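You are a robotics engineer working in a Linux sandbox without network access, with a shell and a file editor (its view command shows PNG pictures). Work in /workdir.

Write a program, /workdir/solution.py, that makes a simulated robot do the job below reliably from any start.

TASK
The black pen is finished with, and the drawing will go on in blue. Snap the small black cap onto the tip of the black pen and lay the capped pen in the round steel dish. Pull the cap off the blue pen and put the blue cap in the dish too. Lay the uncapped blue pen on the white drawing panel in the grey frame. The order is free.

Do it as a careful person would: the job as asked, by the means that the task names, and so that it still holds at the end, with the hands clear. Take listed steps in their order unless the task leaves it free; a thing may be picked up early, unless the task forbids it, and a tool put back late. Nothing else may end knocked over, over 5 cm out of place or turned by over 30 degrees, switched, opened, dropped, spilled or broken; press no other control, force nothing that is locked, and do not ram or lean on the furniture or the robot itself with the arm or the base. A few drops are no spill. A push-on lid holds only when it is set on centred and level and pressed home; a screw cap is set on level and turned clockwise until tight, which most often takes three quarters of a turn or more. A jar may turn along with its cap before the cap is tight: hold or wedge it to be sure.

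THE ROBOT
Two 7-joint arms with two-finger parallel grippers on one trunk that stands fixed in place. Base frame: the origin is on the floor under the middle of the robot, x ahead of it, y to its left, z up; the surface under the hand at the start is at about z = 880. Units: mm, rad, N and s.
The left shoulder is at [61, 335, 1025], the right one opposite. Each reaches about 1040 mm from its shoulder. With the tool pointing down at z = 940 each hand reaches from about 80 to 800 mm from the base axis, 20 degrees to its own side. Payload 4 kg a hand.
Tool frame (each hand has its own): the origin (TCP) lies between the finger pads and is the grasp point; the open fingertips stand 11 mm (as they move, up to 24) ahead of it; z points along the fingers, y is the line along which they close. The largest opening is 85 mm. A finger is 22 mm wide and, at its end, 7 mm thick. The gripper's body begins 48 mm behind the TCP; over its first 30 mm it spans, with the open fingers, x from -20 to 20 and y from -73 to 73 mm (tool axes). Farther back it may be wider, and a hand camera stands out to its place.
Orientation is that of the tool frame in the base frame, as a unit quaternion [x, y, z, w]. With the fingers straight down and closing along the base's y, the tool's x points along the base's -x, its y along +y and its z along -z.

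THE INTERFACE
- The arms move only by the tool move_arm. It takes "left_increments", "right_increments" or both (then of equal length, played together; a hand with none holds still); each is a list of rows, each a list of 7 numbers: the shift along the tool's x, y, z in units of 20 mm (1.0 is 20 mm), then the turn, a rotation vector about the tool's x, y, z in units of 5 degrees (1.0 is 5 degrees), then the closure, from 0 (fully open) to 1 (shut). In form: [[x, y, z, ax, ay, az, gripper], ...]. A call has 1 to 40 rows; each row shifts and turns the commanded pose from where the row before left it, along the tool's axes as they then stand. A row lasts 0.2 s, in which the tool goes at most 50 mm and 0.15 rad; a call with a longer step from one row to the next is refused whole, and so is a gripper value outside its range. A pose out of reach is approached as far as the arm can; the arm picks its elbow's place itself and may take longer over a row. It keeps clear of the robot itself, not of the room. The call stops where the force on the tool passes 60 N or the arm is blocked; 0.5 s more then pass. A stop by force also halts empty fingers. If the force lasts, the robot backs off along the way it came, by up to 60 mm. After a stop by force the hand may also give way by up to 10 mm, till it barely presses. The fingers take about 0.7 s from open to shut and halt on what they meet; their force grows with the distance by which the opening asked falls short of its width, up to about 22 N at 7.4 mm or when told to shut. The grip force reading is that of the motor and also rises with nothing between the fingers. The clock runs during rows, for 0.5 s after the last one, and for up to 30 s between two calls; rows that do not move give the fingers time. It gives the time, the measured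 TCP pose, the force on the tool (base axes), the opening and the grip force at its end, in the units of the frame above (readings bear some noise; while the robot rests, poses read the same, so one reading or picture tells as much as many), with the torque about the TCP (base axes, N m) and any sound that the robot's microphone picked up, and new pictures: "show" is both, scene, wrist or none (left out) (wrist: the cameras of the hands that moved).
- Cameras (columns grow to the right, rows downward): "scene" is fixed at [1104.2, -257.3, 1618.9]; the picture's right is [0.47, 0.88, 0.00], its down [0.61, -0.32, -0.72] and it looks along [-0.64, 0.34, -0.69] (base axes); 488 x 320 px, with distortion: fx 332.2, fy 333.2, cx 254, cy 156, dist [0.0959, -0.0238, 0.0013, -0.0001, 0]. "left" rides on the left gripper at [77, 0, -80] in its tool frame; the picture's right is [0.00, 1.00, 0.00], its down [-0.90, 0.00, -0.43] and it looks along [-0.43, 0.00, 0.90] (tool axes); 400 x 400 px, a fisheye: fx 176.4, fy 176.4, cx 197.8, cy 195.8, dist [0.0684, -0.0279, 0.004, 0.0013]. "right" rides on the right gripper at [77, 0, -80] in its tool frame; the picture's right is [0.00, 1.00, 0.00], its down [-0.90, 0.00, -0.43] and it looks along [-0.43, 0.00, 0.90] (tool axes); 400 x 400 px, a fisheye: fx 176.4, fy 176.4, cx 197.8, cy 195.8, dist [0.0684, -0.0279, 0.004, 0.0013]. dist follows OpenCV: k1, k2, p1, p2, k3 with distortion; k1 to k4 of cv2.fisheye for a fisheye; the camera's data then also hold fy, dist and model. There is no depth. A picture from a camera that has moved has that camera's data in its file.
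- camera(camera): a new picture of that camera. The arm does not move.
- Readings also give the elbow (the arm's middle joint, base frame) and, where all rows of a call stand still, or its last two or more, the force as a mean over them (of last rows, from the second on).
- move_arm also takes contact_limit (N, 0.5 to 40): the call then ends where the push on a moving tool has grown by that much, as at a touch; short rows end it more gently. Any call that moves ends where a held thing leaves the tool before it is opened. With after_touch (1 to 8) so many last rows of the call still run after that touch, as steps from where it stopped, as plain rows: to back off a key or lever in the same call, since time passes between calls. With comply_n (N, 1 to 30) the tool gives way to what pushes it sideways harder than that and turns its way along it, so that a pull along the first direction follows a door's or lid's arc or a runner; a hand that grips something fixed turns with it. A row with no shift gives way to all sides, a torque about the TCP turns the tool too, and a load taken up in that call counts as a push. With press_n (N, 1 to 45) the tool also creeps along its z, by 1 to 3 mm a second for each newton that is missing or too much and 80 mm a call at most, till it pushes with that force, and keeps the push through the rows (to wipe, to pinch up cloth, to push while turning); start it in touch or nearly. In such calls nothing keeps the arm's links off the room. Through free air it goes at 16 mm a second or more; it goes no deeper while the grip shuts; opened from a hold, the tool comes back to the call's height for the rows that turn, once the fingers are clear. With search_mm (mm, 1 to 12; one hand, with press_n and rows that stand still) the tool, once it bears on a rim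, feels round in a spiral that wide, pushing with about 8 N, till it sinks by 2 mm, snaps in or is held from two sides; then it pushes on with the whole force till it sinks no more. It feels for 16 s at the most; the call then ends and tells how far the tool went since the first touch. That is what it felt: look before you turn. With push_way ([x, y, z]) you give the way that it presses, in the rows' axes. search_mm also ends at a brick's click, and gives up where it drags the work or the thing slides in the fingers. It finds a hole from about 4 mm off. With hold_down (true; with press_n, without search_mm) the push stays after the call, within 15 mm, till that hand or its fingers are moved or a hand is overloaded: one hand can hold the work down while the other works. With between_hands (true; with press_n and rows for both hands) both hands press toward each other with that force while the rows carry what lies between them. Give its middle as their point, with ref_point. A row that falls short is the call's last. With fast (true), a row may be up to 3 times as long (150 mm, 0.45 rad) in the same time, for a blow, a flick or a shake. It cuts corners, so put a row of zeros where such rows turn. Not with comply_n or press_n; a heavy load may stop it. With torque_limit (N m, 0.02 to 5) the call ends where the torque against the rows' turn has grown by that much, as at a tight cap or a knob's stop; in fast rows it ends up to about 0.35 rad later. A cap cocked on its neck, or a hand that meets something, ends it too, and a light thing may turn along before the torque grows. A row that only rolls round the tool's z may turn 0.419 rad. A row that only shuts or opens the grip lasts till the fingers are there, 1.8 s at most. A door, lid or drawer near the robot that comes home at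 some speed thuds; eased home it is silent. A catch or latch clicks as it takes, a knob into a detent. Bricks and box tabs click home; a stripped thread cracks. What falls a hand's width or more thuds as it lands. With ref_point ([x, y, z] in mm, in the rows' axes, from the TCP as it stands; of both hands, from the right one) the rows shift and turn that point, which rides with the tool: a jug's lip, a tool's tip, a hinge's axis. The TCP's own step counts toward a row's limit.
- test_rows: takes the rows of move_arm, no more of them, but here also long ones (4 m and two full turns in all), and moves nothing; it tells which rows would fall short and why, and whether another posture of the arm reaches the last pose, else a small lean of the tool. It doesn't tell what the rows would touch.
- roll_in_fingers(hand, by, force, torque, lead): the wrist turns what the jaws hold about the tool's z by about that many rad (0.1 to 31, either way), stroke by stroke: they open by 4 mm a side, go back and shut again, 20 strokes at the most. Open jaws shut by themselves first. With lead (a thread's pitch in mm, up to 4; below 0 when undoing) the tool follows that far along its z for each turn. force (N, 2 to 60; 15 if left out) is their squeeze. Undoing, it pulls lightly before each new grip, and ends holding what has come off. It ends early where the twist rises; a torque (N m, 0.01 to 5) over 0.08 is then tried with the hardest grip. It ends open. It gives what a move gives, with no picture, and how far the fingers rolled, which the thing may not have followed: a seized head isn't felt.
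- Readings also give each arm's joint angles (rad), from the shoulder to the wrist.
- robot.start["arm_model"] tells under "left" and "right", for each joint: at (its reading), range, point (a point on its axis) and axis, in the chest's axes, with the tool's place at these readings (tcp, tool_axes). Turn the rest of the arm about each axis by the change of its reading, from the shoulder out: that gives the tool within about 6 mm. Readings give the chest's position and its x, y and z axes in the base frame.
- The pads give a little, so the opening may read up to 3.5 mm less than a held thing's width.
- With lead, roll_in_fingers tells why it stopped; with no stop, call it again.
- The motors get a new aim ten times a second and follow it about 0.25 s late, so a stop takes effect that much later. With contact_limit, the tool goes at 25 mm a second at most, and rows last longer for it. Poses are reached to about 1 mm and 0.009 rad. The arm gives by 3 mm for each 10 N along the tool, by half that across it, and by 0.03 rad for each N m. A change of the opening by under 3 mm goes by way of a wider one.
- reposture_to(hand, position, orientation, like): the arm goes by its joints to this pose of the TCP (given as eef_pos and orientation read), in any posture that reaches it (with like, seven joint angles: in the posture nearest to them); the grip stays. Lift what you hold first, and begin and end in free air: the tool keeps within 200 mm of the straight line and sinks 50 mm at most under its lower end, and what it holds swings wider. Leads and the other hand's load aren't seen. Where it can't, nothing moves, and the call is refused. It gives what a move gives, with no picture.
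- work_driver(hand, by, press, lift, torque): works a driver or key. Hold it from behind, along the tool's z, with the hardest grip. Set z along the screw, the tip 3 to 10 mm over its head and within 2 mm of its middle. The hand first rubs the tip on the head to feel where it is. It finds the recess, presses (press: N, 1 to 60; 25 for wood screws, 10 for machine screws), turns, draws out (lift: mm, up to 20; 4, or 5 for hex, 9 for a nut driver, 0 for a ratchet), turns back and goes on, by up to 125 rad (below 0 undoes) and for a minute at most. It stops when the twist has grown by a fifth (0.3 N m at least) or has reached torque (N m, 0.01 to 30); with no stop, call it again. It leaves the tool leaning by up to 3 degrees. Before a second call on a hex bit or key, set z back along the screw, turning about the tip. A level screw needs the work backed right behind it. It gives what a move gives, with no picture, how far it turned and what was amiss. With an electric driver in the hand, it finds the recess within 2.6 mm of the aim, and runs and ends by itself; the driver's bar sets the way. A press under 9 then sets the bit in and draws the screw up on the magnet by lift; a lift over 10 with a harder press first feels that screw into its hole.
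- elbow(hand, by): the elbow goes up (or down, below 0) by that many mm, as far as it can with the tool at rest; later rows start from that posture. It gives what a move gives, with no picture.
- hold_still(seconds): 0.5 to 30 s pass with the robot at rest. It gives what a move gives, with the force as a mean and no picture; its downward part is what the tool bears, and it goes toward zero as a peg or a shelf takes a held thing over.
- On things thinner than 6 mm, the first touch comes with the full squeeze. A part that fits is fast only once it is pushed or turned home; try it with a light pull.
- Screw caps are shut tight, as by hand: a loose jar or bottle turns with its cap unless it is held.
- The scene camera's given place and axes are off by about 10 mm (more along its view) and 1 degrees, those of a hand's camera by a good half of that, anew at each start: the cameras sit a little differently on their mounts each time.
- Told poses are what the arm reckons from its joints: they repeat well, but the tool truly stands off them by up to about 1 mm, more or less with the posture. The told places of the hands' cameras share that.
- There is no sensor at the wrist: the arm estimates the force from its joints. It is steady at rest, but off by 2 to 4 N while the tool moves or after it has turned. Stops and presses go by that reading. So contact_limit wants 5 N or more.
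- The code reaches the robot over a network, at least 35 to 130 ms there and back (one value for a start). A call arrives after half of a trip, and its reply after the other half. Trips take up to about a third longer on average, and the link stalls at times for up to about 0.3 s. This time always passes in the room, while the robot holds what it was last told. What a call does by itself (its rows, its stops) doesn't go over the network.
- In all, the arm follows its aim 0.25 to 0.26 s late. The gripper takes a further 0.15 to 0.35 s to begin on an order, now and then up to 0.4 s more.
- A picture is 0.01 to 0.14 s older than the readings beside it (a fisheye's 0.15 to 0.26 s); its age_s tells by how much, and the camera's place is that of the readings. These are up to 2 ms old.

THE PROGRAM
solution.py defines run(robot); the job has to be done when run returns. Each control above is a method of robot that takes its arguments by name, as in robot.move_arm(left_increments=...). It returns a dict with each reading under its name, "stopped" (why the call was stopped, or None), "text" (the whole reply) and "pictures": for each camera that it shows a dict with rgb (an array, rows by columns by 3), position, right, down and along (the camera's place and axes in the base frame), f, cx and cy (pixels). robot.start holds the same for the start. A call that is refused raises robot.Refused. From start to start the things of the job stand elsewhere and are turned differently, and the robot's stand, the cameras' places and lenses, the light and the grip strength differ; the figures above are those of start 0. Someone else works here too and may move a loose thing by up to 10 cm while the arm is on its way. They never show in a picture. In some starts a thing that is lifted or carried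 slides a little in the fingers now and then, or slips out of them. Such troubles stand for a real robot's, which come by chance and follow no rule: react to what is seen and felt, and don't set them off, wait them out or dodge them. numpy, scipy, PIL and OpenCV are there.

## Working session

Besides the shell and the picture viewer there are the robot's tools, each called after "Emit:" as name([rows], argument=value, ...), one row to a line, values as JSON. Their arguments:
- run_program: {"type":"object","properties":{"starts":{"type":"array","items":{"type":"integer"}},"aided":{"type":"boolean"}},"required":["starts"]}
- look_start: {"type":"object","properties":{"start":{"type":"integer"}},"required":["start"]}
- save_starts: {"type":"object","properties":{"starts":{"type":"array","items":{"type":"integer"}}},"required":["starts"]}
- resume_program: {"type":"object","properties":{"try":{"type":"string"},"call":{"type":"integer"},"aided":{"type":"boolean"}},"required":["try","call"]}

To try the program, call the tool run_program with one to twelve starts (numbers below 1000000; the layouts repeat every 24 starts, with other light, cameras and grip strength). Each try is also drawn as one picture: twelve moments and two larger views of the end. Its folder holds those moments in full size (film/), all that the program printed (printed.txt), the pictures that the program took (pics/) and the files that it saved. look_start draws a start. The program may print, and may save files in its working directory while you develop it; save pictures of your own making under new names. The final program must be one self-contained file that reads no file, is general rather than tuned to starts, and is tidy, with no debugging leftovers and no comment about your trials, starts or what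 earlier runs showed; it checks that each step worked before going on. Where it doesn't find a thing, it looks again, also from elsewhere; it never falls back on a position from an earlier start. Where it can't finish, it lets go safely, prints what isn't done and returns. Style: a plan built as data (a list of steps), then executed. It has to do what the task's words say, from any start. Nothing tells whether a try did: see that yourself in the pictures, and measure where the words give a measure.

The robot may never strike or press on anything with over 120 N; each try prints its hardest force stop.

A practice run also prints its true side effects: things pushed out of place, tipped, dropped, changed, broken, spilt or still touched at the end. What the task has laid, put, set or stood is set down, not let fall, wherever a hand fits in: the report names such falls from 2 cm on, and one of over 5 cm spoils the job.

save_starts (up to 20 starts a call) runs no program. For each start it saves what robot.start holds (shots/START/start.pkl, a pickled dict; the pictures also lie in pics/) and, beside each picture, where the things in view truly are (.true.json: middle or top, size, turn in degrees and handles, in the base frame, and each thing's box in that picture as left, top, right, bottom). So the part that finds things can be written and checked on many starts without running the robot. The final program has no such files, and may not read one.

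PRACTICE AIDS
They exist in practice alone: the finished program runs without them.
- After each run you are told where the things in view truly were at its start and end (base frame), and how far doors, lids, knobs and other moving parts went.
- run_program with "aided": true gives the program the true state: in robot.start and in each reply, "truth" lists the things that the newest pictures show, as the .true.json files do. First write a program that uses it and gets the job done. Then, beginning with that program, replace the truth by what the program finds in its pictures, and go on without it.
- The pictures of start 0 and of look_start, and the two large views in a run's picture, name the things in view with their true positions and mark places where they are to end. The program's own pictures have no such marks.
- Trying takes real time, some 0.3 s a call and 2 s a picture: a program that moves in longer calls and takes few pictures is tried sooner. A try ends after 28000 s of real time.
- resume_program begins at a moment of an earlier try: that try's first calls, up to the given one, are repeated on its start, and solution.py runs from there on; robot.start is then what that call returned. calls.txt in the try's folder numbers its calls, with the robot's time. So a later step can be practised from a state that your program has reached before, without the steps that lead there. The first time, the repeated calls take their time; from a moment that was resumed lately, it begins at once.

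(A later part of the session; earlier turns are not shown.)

View /workdir/view/a.png

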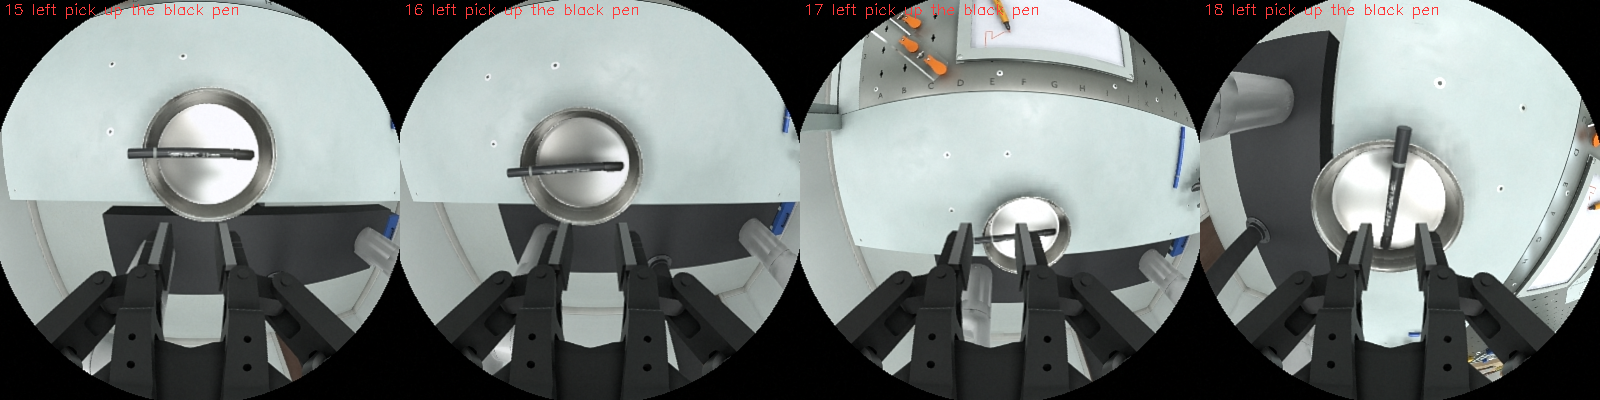

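```bash
cd /workdir && wc -l src/*.py && cat build.sh && cat src/a_base.py src/b_vision.py
```

```text
  166 src/a_base.py
  139 src/b_vision.py
  151 src/c_find.py
  203 src/d_motion.py
  464 src/e_job.py
   58 src/z_debug.py
 1181 total
#!/bin/bash
# build.sh [final | extra.py]
cd /workdir
cat src/a_base.py src/b_vision.py src/c_find.py src/d_motion.py src/e_job.py > solution.py
[ "$1" = final ] || cat src/z_debug.py $1 >> solution.py
python3 -m py_compile solution.py && wc -l solution.py
"""Cap the black pen and uncap the blue one, then lay the pens and the blue cap in their places.

Lengths are in mm and angles in degrees. A pen or cap is a "rod": the x axis of its frame
points to the pen's tip or to the cap's mouth, and the fingers close along its y axis.
"""
from collections import Counter
from functools import partial
from typing import Callable, NamedTuple

import cv2
import numpy as np
from scipy import fft, ndimage
from scipy.optimize import least_squares
from scipy.spatial.transform import Rotation

# ---------------------------------------------------------------------------- geometry

X, Y, Z = np.eye(3)


def vec(*values):
    return np.array(values, float)


def length(v):
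    return np.linalg.norm(v, axis=-1)


def unit(v):
    return v / (length(v)[..., None] + 1e-12)


def turn(rotation_vector):
    return Rotation.from_rotvec(rotation_vector, degrees=True).as_matrix()


def down(heading, pitch=0.0, roll=0.0):
    """Axes with z down and x on the heading, rolled about the heading, then with x raised by pitch."""
    return turn(heading * Z) @ turn((180 + roll) * X) @ turn(pitch * Y)


def heading_of(v):
    return np.degrees(np.arctan2(v[1], v[0]))


def towards(heading):
    return turn(heading * Z) @ X


def wrapped(angle, middle=0.0):
    return (angle - middle + 180) % 360 - 180 + middle


def lattice(*axes):
    return np.stack(np.meshgrid(*axes, indexing="ij"), -1).astype(float)


class Pose(NamedTuple):
    p: np.ndarray
    R: np.ndarray = np.eye(3)

    @property
    def axis(self):
        return self.R[:, 0]

    def out(self, points):
        return points @ self.R.T + self.p

    def into(self, points):
        return (points - self.p) @ self.R

    def moved(self, shift):
        return Pose(self.p + shift, self.R)

    def inverse(self):
        return Pose(-self.p @ self.R, self.R.T)

    def __matmul__(self, other):
        return Pose(self.out(other.p), self.R @ other.R)


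def chopped(edges, count):
    """Each edge (a start and an end) cut into so many pieces."""
    knots = np.linspace(edges[:, 0], edges[:, 1], count + 1, axis=1)
    return np.stack([knots[:, :-1], knots[:, 1:]], 2).reshape(-1, 2, edges.shape[-1])


# ---------------------------------------------------------------------------- shapes

BENCH = 880.0
ROD_RADIUS = 5.5
DISH_RADIUS, FLOOR_RADIUS, DISH_RIM, DISH_FLOOR = 74.0, 63.2, BENCH + 41.5, BENCH + 13.0
PANEL_TOP, PANEL_HALF, FRAME_WIDTH = BENCH + 5.0, vec(134, 85), 22.0
RING_AT, SHOULDER_AT, NIB_AT, CAP_HALF = -41.5, 49.5, 68.5, 13.5


class Rod:
    """A body of revolution, perhaps with a pocket clip.

    An end is (x, radius of its face); a side is (from x, radius there, to x, radius there, pieces);
    a clip is (x of its middle, angle round the axis).
    """

    def __init__(self, back, sides, front, clip=None):
        self.back, self.front, self.clip = back, front, clip
        self.sides = np.concatenate([chopped(vec(*side[:4]).reshape(1, 2, 2), side[4]) for side in sides])
        self.spine = np.outer(np.linspace(back[0], front[0], round((front[0] - back[0]) / 3)), X)

    def flank(self, across):
        x, radius = self.sides[..., :1], self.sides[..., 1:]
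        if self.clip:
            _, beside, ahead = turn(self.clip[1] * X) @ across
            radius = np.maximum(radius, (7.5 * ahead + 1.1 * abs(beside)) * (abs(x - self.clip[0]) < 10.5))
        return x * X + radius * across

    def outline(self, eye):
        """Pieces of the outline as seen from a point in the rod's frame, all running the same way round."""
        across = unit(np.cross(eye, X))
        pieces = [self.flank(across), self.flank(-across)[:, ::-1]]
        sweep = np.radians(np.linspace(40, 140, 6))[:, None]
        for (x, radius), sign in ((self.front, 1), (self.back, -1)):
            if radius:
                bulge = np.cross(across, X) * np.sign(eye[0] - x)
                arc = x * X + sign * radius * (np.cos(sweep) * across + np.sin(sweep) * bulge)
                pieces.append(np.stack([arc[:-1], arc[1:]], 1))
        return np.concatenate(pieces)


BUTT = (-68.5, 4.0)
BARREL = [(-67, 5.2, -45, 5.4, 3), (-37, 5.47, 44, 5.47, 10)]
BARE_PEN = [Rod(BUTT, BARREL + [(51, 3.5, 57.5, 3.5, 4), (58.5, 3.4, 63, 1.95, 3)], (NIB_AT, 0))]
CAPPED_PEN = [Rod(BUTT, BARREL + [(54, 5.7, 74, 5.25, 5)], (SHOULDER_AT + 2 * CAP_HALF, 4.2), (64, angle))
              for angle in range(0, 360, 45)]
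CAP = [Rod((-CAP_HALF, 4.2), [(-11, 5.25, 9, 5.7, 7), (10, 5.72, 13, 5.75, 2)], (CAP_HALF, 5.6), (-1, angle))
       for angle in range(0, 360, 45)]
CAP_ON_PEN = Pose((SHOULDER_AT + CAP_HALF) * X, turn(180 * Z))

FULL_OPENING, FINGERTIP = 85.0, 23.5
CAMERA_MOUNT = Pose(vec(77, 0, -80), turn(-25.5 * Y) @ turn(90 * Z))
GRIPPER_EDGES = vec(
    9.48, -47.74, 9.29, 9.48, -44.41, 8.94, 6.19, -42.6, 10.7, -9.37, -42.61, 10.5,
    -10.89, -42.61, 3.5, -10.93, -42.61, -22.2, 6.96, -55.83, -21.13, 7.0, -55.71, -3.03,
    11.43, -72.27, -55.75, 11.64, -73.6, -43.79, 7.01, -64.85, -32.99, 7.04, -60.67, -31.44,
    10.1, -11.4, -48.78, 10.2, -7.57, -48.84, 10.15, -4.19, -49.8, 10.28, -0.7, -50.79,
    7.25, -22.06, -53.29, 7.39, -20.37, -51.96, 7.36, -18.59, -50.89, 7.31, -16.1, -49.85,
    11.97, -72.39, -36.94, 11.99, -69.61, -35.05, 11.99, -66.0, -35.13, 10.38, -63.39, -36.22,
    11.69, -55.77, -31.91, 11.73, -53.56, -29.21).reshape(-1, 2, 3)


def gripper_outline(_eye):
    """The open gripper's outline as its own camera sees it, in tool axes about the camera's mount."""
    return chopped(np.concatenate([GRIPPER_EDGES, GRIPPER_EDGES[:, ::-1] * vec(1, -1, 1)]), 4) - CAMERA_MOUNT.p


def hand_boxes(opening):
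    """Boxes (low and high corner, tool frame) round the fingers, the palm, the wrist and, last, the camera."""
    half, tip = opening / 2, np.interp(opening, (30, 60, FULL_OPENING), (FINGERTIP, 19, 11))
    reach = np.interp(opening, (0, FULL_OPENING), (64, 75))
    finger = np.array([
        [(-11.5, half - 0.5, tip - 39), (11.5, half + 8, tip)],
        [(-8, half + 8, tip - 45), (8, half + 14, tip - 8)],
        [(-20, 0.7 * half, -80), (20, half + 14, tip - 39)],
        [(-14, half + 14, -80), (14, half + 32, tip - 45)],
        [(-14, 0, -100), (14, reach, -52)]])
    body = [[(-45, -45, -260), (45, 45, -75)], [(45, -16, -130), (98, 16, -66)]]
    return np.concatenate([finger, np.sort(finger * (1, -1, 1), axis=1), body])


# ---------------------------------------------------------------------------- seeing

class View:
    """A hand camera's picture with the camera's pose, and the boxes (frame, corners) that block its sight."""

    def __init__(self, picture, camera, blockers=()):
        self.picture, self.camera, self.blockers = picture, camera, blockers
        self.middle = vec(picture["cx"], picture["cy"])
        rgb = cv2.GaussianBlur(np.asarray(picture["rgb"], np.float32), (0, 0), 0.6)
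        self.field = min(rgb.shape[:2]) / 2
        rgb /= np.percentile(rgb[rgb.sum(2) > 12], 75, axis=0) + 1
        self.red, self.green, self.blue = np.moveaxis(rgb, 2, 0)
        self.shade = (self.red + self.green) / 2

    def project(self, points):
        q = self.camera.into(points)
        off_axis = np.hypot(q[..., 0], q[..., 1]) + 1e-9
        angle = np.arctan2(off_axis, q[..., 2])
        bent = angle * np.polyval([*self.picture["dist"][::-1], 1], np.minimum(angle, 1.4) ** 2)
        return q[..., :2] * (bent / off_axis)[..., None] * (self.picture["f"], self.picture["fy"]) + self.middle

    def sees(self, points):
        seen = length(self.project(points) - self.middle) < self.field
        for frame, boxes in self.blockers:
            eye = frame.into(self.camera.p)
            inverse_ray = np.moveaxis(1 / (frame.into(points) - eye + 1e-9), -1, 0)
            for low, high in boxes - eye:
                first, last = 0, 1
                for a, b, scale in zip(low, high, inverse_ray):
                    first = np.maximum(first, np.minimum(a * scale, b * scale))
                    last = np.minimum(last, np.maximum(a * scale, b * scale))
                seen &= first > last
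        return seen


def sample(image, pixels):
    return ndimage.map_coordinates(image, [pixels[..., 1], pixels[..., 0]], order=1, mode="nearest")


def likeness(colour, red, green, blue):
    """How well the tint of something dark suits black or blue plastic, from 0 to 1."""
    total = red + green + blue + 0.25
    blueness, redness = (2 * blue - red - green) / total, (red - blue) / total
    if colour == "blue":
        return np.clip((blueness - 0.15) / 0.2, 0, 1)
    return np.clip((0.35 - blueness) / 0.2, 0, 1) * np.clip((0.2 - redness) / 0.1, 0, 1)


def traced(view, pieces):
    """Middles and outward normals of outline pieces in the picture."""
    ends = view.project(pieces)
    along = unit(ends[..., 1, :] - ends[..., 0, :])
    return ends.mean(-2), along[..., ::-1] * (1, -1)


def contrast(view, pixels, steps):
    outer, inner = sample(view.shade, pixels + steps), sample(view.shade, pixels - steps)
    return (outer - inner) / (outer + inner + 0.05)


def edges_near(view, pixels, normals, reach):
    """The strongest dark-to-bright edge along each normal: its offset, and whether there is one."""
    offsets = np.arange(-reach, reach + 0.01, 0.125)
    line, step = pixels[:, None] + offsets[:, None] * normals[:, None], normals[:, None]
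    slope = sample(view.shade, line + step) - sample(view.shade, line - step)
    peak = offsets[slope.argmax(1)]
    weight = np.clip(slope - 0.8 * slope.max(1, keepdims=True), 1e-9, None) * (abs(offsets - peak[:, None]) < 1.3)
    offset = (weight * offsets).sum(1) / weight.sum(1)
    return offset, (abs(peak) < reach - 0.4) & (contrast(view, pixels + offset[:, None] * normals, normals) > 0.08)


def visible_pieces(view, outline, pose):
    pieces = outline(pose.into(view.camera.p))
    return pieces[view.sees(pose.out(pieces)).all(1)]


def nudged(pose, change):
    return pose @ Pose(change[:3], turn(change[3:6]))


def rough_fit(views, outline, pose, slack):
    """The change of pose, on a grid within the slack, that gives the outline the most contrast."""
    shown = []
    for view in views:
        pieces = visible_pieces(view, outline, pose)
        shown.append((view, pieces.mean(1), *traced(view, pose.out(pieces))))
    axes = []
    for span, direction in zip(slack, np.eye(6)):
        far = nudged(pose, span * direction)
        shifts = [length(view.project(far.out(points)) - pixels) for view, points, pixels, _ in shown]
        count = round(np.percentile(np.concatenate([[0], *shifts]), 80) / 3.5)
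        axes.append(span * np.arange(-count, count + 1) / (count + 0.5))
    changes = lattice(*axes).reshape(-1, 6)
    score = -0.02 * ((changes / slack) ** 2).mean(1) * sum(len(points) + 1 for _, points, _, _ in shown)
    for part in np.array_split(np.arange(len(changes)), len(changes) // 300 + 1):
        for view, points, _, normals in shown:
            placed = pose.out(points @ turn(-changes[part, 3:]) + changes[part, None, :3])
            score[part] += np.clip(contrast(view, view.project(placed), 3 * normals), -0.1, 0.35).sum(1)
    return changes[score.argmax()]


def fit(views, outline, pose, slack):
    """Fit a dark body's outline to the views. Slack bounds the shifts and turns, in the body's own axes."""
    slack = vec(*slack)
    spread = np.append(slack / 3, 0.3)
    change = np.append(rough_fit(views, outline, pose, slack), 0)
    for reach in (4.5, 3.0, 2.5):
        guess, found = nudged(pose, change), []
        for view in views:
            pieces = visible_pieces(view, outline, guess)
            pixels, normals = traced(view, guess.out(pieces))
            offset, good = edges_near(view, pixels, normals, reach)
            found.append((view, pieces[good].mean(1), (pixels + offset[:, None] * normals)[good], normals[good]))

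        def misses(trial):
            moved = nudged(pose, trial)
            gaps = [((view.project(moved.out(points)) - edges) * normals).sum(1) + trial[6]
                    for view, points, edges, normals in found]
            return np.append(0.6 * reach * np.arctan(np.concatenate(gaps) / (0.3 * reach)), trial / spread)

        change = least_squares(misses, change, x_scale=spread, max_nfev=25).x
    return nudged(pose, change)


def agreement(view, outline, pose):
    """The share of an outline's visible pieces that lie on edges of the picture."""
    pieces = visible_pieces(view, outline, pose)
    offset, good = edges_near(view, *traced(view, pose.out(pieces)), 2.5)
    return (good * np.exp(-(offset / 1.2) ** 2)).sum() / max(len(pieces), 8)


def calibrated_mount(pictures):
    """Where a camera truly sits on its hand, from pictures that show the open fingers."""
    about_mount = Pose(CAMERA_MOUNT.p)
    views = [View(picture, CAMERA_MOUNT) for picture in pictures]
    apparent = fit(views, gripper_outline, about_mount, (15, 15, 21, 0.55, 0.55, 0.55))
    return about_mount @ apparent.inverse() @ CAMERA_MOUNT
```

```bash
cd /workdir && cat src/c_find.py src/d_motion.py
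```

```text
# ---------------------------------------------------------------------------- finding

class Chart:
    """A view laid flat on a level square round a point. Its first index runs along x, its second along y."""

    def __init__(self, view, centre, half, step):
        ticks = np.arange(-half, half, step)
        self.step, self.points = step, centre + lattice(ticks, ticks, [0])[:, :, 0]
        self.seen = view.sees(self.points)
        pixels = view.project(self.points)
        self.rgb = [sample(channel, pixels) for channel in (view.red, view.green, view.blue)]

    def edges(self):
        """Edge strength, up to 1, as complex numbers whose angle is twice that of the edge's normal."""
        red, green, blue = np.log(np.add(self.rgb, 0.05))
        field, energy = 0, 0.012 ** 2
        for image in (green, 3 * ((red + blue) / 2 - green)):
            slope = ndimage.gaussian_filter(image, 1, (1, 0)) + 1j * ndimage.gaussian_filter(image, 1, (0, 1))
            field, energy = field + slope ** 2, energy + abs(slope) ** 2
        return field / energy * ndimage.binary_erosion(self.seen, iterations=2)

    def slender(self, colour):
        """From 0 to 1, where something narrow of that colour is darker than its surroundings."""
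        shade = (self.rgb[0] + self.rgb[1]) * self.seen
        disc = cv2.getStructuringElement(cv2.MORPH_ELLIPSE, (int(26 / self.step) | 1,) * 2)
        darkness = 1 - (shade + 0.1) / (cv2.morphologyEx(shade, cv2.MORPH_CLOSE, disc) + 0.1)
        return np.clip((darkness - 0.15) / 0.3, 0, 1) * likeness(colour, *self.rgb) * self.seen

    def matches(self, field, template, angles, count):
        """The best places of a template, which gives its points (x + iy) and their weights for a complex turn."""
        shape = [fft.next_fast_len(n + int(abs(template(1)[0]).max() / self.step) + 1) for n in field.shape]
        spectrum = fft.fft2(ndimage.gaussian_filter(field, 0.7).astype(np.complex64), shape)
        best, best_angle = np.zeros(field.shape), np.zeros(field.shape)
        for angle in angles:
            points, weights = template(np.exp(1j * np.radians(angle)))
            kernel = np.zeros(shape, np.complex64)
            np.add.at(kernel, tuple(np.rint(np.divide([points.real, points.imag], self.step)).astype(int)), weights)
            score = fft.ifft2(spectrum * fft.fft2(kernel).conj()).real[:field.shape[0], :field.shape[1]]
            best_angle[score > best] = angle
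            best = np.maximum(best, score)
        peaks = np.argwhere(best == ndimage.maximum_filter(best, int(40 / self.step)))
        peaks = sorted(map(tuple, peaks), key=lambda cell: -best[cell])[:count]
        return [(best[cell], self.points[cell], best_angle[cell]) for cell in peaks]


class Sighting(NamedTuple):
    quality: float
    pose: Pose = None


def best_of(sightings):
    return max(sightings, key=lambda sighting: sighting.quality, default=Sighting(0))


def edge_template(points, normals):
    return lambda spin: (points * spin, (normals * spin) ** 2 / len(points))


def dish_floor_outline(_eye):
    """The circle where the dish's dark wall meets its bright floor."""
    circle = FLOOR_RADIUS * turn(np.outer(np.arange(0, 361, 6), Z)) @ X
    return np.stack([circle[:-1], circle[1:]], 1)


def find_dish(view, centre, half):
    """The middle of the dish's floor: found by the rim, made exact by the floor's edge."""
    chart = Chart(view, vec(*centre[:2], DISH_RIM), half + DISH_RADIUS, 2)
    around = np.exp(1j * np.radians(np.arange(360)))
    quality, place, _ = chart.matches(chart.edges(), edge_template((DISH_RADIUS - 1) * around, around), [0], 1)[0]
    return Sighting(quality, fit([view], dish_floor_outline, Pose(vec(*place[:2], DISH_FLOOR)), (12, 12, 1, 0.1, 0.1, 0.1)))


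def find_panel(view, centre, half):
    """The middle of the drawing panel, by the inner and outer edges of its frame; x runs along it."""
    chart = Chart(view, vec(*centre[:2], PANEL_TOP + 3), half + length(PANEL_HALF), 2.5)
    run = np.linspace(-0.95, 0.95, 70)
    points = np.concatenate([np.append(a * run + 1j * b, a + 1j * b * run) for a, b in (PANEL_HALF, PANEL_HALF + FRAME_WIDTH)])
    template = edge_template(np.append(points, -points), np.repeat([1j, 1] * 4, len(run)))
    quality, place, angle = chart.matches(chart.edges(), template, range(0, 180, 2), 1)[0]
    return Sighting(quality, Pose(vec(*place[:2], PANEL_TOP), turn(angle * Z)))


def rod_quality(view, rod, colour, pose):
    """How well a view bears out a rod, by its outline and its colour."""
    across = 3 * unit(np.cross(pose.into(view.camera.p), X))
    strip = pose.out(np.concatenate([rod.spine[2:-2] + side * across for side in (-1, 0, 1)]))
    pixels = view.project(strip[view.sees(strip)])
    if not len(pixels):
        return 0.0
    share = likeness(colour, *(sample(channel, pixels) for channel in (view.red, view.green, view.blue))).mean()
    return agreement(view, rod.outline, pose) * np.interp(share, (0.35, 0.6), (0, 1))


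def ring_contrast(view, pen):
    """How much brighter than the barrel a pen is, all across, where the grey ring near its butt should be."""
    round_about = ROD_RADIUS * turn(np.outer((-30, 0, 30), X)) @ unit(pen.into(view.camera.p) * (0, 1, 1))
    lines = pen.out(np.outer(RING_AT + np.arange(-6, 7, 1.5), X)[:, None] + round_about)
    red = sample(view.red, view.project(lines)) + 0.05
    return min(red[2:-2].max(0) / red[[0, -1]].max(0)) - 1 if view.sees(lines).all() else 0.1


def fit_rod(views, rods, colour, pose, slack):
    """The best fit near a pose of any of the rod's variants; the worst view gives its quality."""
    fits = [(rod, fit(views, rod.outline, pose, slack)) for rod in rods]
    return best_of(Sighting(min(rod_quality(view, rod, colour, at) for view in views), at) for rod, at in fits)


def rod_at(view, rods, colour, place, heading):
    """The best reading of a slender patch: a pen or cap that lies either way round, or a cap that stands."""
    size = rods[0].front[0]
    lying = [fit_rod([view], rods[:1], colour, Pose(place, down(heading + flip)), (14, 8, size / 10, 0.1, 3, 400 / size))
             for flip in (0, 180)]
    if rods is not CAP:
        return best_of(Sighting(quality * np.interp(ring_contrast(view, pose), (0, 0.2), (0.75, 1)), pose)
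                       for quality, pose in lying)
    upright = Pose(place + (CAP_HALF - ROD_RADIUS) * Z, down(90, -90))
    standing = fit_rod([view], rods, colour, upright, (1, 16, 16, 0.1, 0.1, 0.1))
    # A standing cap looks just like one that happens to lie along the line of sight.
    return standing if standing.quality > min(0.87, best_of(lying).quality) else best_of(lying)


def find_rod(view, rods, colour, centre, half, ruled_out):
    """Search a square of a level surface for a pen or a cap."""
    size = rods[0].front[0]
    chart = Chart(view, centre + ROD_RADIUS * Z, half + size, 2)
    body = lattice(np.arange(-0.8, 0.81, 2 / size) * size, [-2, 0, 2]).reshape(-1, 2) @ (1, 1j)
    fence = np.concatenate([body + 13j, body - 13j, (size + 12) * np.exp(1j * np.arange(0, 6.28, 0.1))])
    weights = np.repeat([1 / len(body), -40 / size / len(fence)], [len(body), len(fence)])
    patches = chart.matches(chart.slender(colour), lambda spin: (np.append(body, fence) * spin, weights),
                            np.arange(0, 180, 300 / size), 12)
    return best_of(rod_at(view, rods, colour, place, heading)
                   for score, place, heading in patches if score > 0.25 and not ruled_out(place))


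def end_brightness(view, cap, sign):
    """How bright the middle of a lying cap's end is beside its side; the open end is the darker one."""
    face = cap.out(lattice([sign * CAP_HALF], [-1, 0, 1], [-1, 0, 1]))
    side = cap.out(lattice([-4, 0, 4], [-1, 0, 1], [0]))
    return sample(view.shade, view.project(face)).mean() / (sample(view.shade, view.project(side)).mean() + 0.01)


def clutter_on(view, panel):
    """Points of the panel that something covers."""
    chart = Chart(view, panel.p, length(PANEL_HALF), 3)
    inside = chart.seen & (abs(panel.into(chart.points)[..., :2]) < PANEL_HALF - 12).all(-1)
    if not inside.any():
        return np.empty((0, 3))
    dim = np.any([channel < 0.6 * np.median(channel[inside]) for channel in chart.rgb], 0)
    return chart.points[ndimage.binary_opening(inside & dim, np.ones((2, 2)))]


# ---------------------------------------------------------------------------- moving

EASY_POSTURE = [0, 0.2, 0, 1.6, 0, 1.3, 0]


class Setback(Exception):
    """A step did not work out. The plan goes on from the first step that is still to do."""


class Thing:
    """A thing of the job. Its pose is None while it is held or its place is not known."""

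    def __init__(self, name, colour=None, rods=None, finder=None):
        self.name, self.colour, self.rods, self.finder = name, colour, rods, finder
        self.pose = self.last_place = None
        self.false_leads = []
        self.in_place = False

    def body(self):
        """Points inside it, ROD_RADIUS from its surface at the most."""
        if self.rods:
            return self.pose.out(self.rods[0].spine)
        circle = (DISH_RADIUS - 3) * turn(np.outer(np.arange(0, 360, 4), Z)) @ X
        return np.concatenate([circle + vec(*self.pose.p[:2], DISH_RIM - depth) for depth in (5, 15, 25)])


class Hand:
    """One hand: its commanded pose (aim), its load and the load's pose in the tool frame (grasp)."""

    def __init__(self, name, side):
        self.name, self.side = name, side
        self.home = Pose(vec(380, 220 * side, BENCH + 200), down(0))
        self.opening = FULL_OPENING
        self.aim = self.mount = self.load = self.grasp = None

    @property
    def held(self):
        return self.aim @ self.grasp

    def holding_at(self, pose):
        return pose @ self.grasp.inverse()

    def unload(self):
        thing, self.load = self.load, None
        thing.last_place = self.held.p
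        return thing

    def lean_and_heading(self, axes):
        """Axes as a heading, counted within the wrist's range, and a lean from the vertical after it."""
        hinge = np.cross(-Z, axes[:, 2])
        lean = unit(hinge) * np.degrees(np.arctan2(length(hinge), -axes[2, 2]))
        return np.append(lean, wrapped(heading_of(turn(-lean) @ axes[:, 0]), -20 * self.side))

    def path(self, start, goal, step):
        first, last = self.lean_and_heading(start.R), self.lean_and_heading(goal.R)
        count = int(max(length(goal.p - start.p) / step, length(last - first) / 6)) + 2
        return [Pose(p, turn(angles[:3]) @ down(angles[3]))
                for p, angles in zip(np.linspace(start.p, goal.p, count), np.linspace(first, last, count))]

    def rows(self, poses):
        changes = [before.inverse() @ after for before, after in zip(poses, poses[1:])]
        return [vec(*change.p / 20, *Rotation.from_matrix(change.R).as_rotvec(degrees=True) / 5,
                    1 - self.opening / FULL_OPENING).tolist() for change in changes]


class Arms:
    """Moves the hands clear of the known obstacles and of each other, and keeps watch on their loads."""

    def __init__(self, robot, obstacles):
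        self.robot, self.reading, self.obstacles = robot, robot.start, obstacles
        self.left, self.right = self.hands = Hand("left", 1), Hand("right", -1)
        self.sounds = ""
        for hand in self.hands:
            hand.aim = self.tool(hand)

    def tool(self, hand):
        axes = Rotation.from_quat(self.reading[hand.name + "_orientation"]).as_matrix()
        return Pose(vec(*self.reading[hand.name + "_eef_pos"]), axes)

    def width(self, hand):
        return self.reading[hand.name + "_gripper_width"]

    def note(self, reading):
        self.reading = reading
        self.sounds += str(reading.get("heard") or "")

    def settle(self):
        """Come to rest, take the measured poses as the aims, and make sure that nothing has slipped out."""
        self.note(self.robot.hold_still(seconds=0.6))
        for hand in self.hands:
            hand.aim = self.tool(hand)
        lost = [hand.unload().name for hand in self.hands if hand.load and self.width(hand) < 7.5]
        if lost:
            raise Setback(f"the {' and the '.join(lost)} slipped out of the fingers")

    def play(self, hand, poses, **options):
        """Lead a hand through poses. Tells why it was stopped, if it was."""
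        rows = hand.rows(poses)
        for first in range(0, len(rows), 40):
            self.note(self.robot.move_arm(**{hand.name + "_increments": rows[first:first + 40]}, **options))
            if stopped := self.reading["stopped"]:
                self.settle()
                return stopped
        hand.aim = poses[-1]
        return None

    def feel(self, hand, goal, force):
        """Creep towards a pose. Tells whether the hand touched something on the way."""
        return bool(self.play(hand, hand.path(hand.aim, goal, 2), contact_limit=force))

    def move(self, hand, goal, step=28, give=6):
        """Go straight to a pose, falling short by no more than give."""
        if stopped := self.play(hand, hand.path(hand.aim, goal, step)):
            raise Setback(stopped)
        if length(self.tool(hand).p - goal.p) > give:
            self.settle()
            if length(hand.aim.p - goal.p) > give:
                self.unwind(hand)
                raise Setback(f"the {hand.name} hand did not get to its aim")

    def unwind(self, hand):
        """Lift a hand into free air and bring its arm back to the middle of its joints' ranges."""
        self.play(hand, hand.path(hand.aim, Pose(vec(*hand.aim.p[:2], hand.home.p[2]), hand.aim.R), 20))
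        self.note(self.robot.reposture_to(hand=hand.name, position=hand.home.p.tolist(), like=EASY_POSTURE,
                                          orientation=Rotation.from_matrix(hand.home.R).as_quat().tolist()))
        self.settle()

    def shift(self, hand, by, **options):
        self.move(hand, hand.aim.moved(by), **options)

    def open_to(self, hand, opening):
        if opening != hand.opening:
            hand.opening = opening
            self.play(hand, [hand.aim] * 2)

    def shut_on(self, hand, thing, grasp):
        self.open_to(hand, 0)
        width = self.width(hand)
        if not 8.5 < width < 14.5:
            self.open_to(hand, max(28, width + 10))
            raise Setback(f"the fingers shut to {width} mm, which is not the {thing.name}'s width")
        hand.load, hand.grasp, thing.pose = thing, grasp, None

    def reaches(self, hand, pose):
        self.make_way(hand, pose.p)
        rows = hand.rows([*hand.path(hand.aim, pose, 100)[:-1:3], pose])
        return "every row is in reach" in self.robot.test_rows(**{hand.name + "_increments": rows})

    def clearance(self, tool, opening, load=None, grasp=None, ignore=None):
        """The least gap between a hand, with its load, and the known obstacles."""
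        bodies = [thing.body() for thing in self.obstacles if thing.pose and thing is not ignore]
        if not bodies:
            return np.inf
        points, boxes = tool.into(np.concatenate(bodies))[:, None], hand_boxes(opening)
        gap = length(points - np.clip(points, boxes[:, 0], boxes[:, 1])).min()
        if load:
            gap = min(gap, length(points - grasp.out(load.rods[0].spine)).min() - ROD_RADIUS)
        return gap - ROD_RADIUS

    def is_free(self, hand, tool):
        lowest = tool.out(hand.grasp.out(hand.load.rods[0].spine) if hand.load else FINGERTIP * Z[None])[:, 2].min()
        return lowest > BENCH + 20 and self.clearance(tool, self.width(hand), hand.load, hand.grasp) > 6

    def raised_free(self, hand, tool):
        while not self.is_free(hand, tool):
            tool = tool.moved(5 * Z)
        return tool

    def glide(self, hand, goal):
        """Go to a pose on the lowest way that is free."""
        for level in min(hand.aim.p[2], goal.p[2]) + np.arange(0, 130, 5):
            start, end = (pose.moved(max(0, level - pose.p[2]) * Z) for pose in (hand.aim, goal))
            if all(self.is_free(hand, pose) for pose in hand.path(start, end, 8)):
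                break
        for corner, raised_from in ((start, hand.aim), (end, goal)):
            if corner.p[2] > raised_from.p[2]:
                self.move(hand, corner)
        self.move(hand, goal)

    def make_way(self, hand, place):
        """Send the other hand to its own side if it is too near a place."""
        other = self.left if hand is self.right else self.right
        if (other.aim.p[1] - place[1]) * other.side < 250:
            aside = Pose(vec(410, place[1] + 280 * other.side, BENCH + (62 if other.load else 150)), down(0))
            self.glide(other, self.raised_free(other, aside))

    def travel(self, hand, goal):
        self.make_way(hand, goal.p)
        self.glide(hand, goal)

    def picture(self, hand):
        self.settle()
        return self.robot.camera(camera=hand.name)["pictures"][hand.name]

    def view(self, hand, show_loads=False):
        picture, blockers = self.picture(hand), []
        for each in self.hands:
            blockers.append((each.aim, hand_boxes(self.width(each))[:-1 if each is hand else None]))
            if each.load and not show_loads:
                blockers.append((each.held, (each.load.rods[0].spine[[0, -1]] + [[-8], [8]])[None]))
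        return View(picture, hand.aim @ hand.mount, blockers)
```

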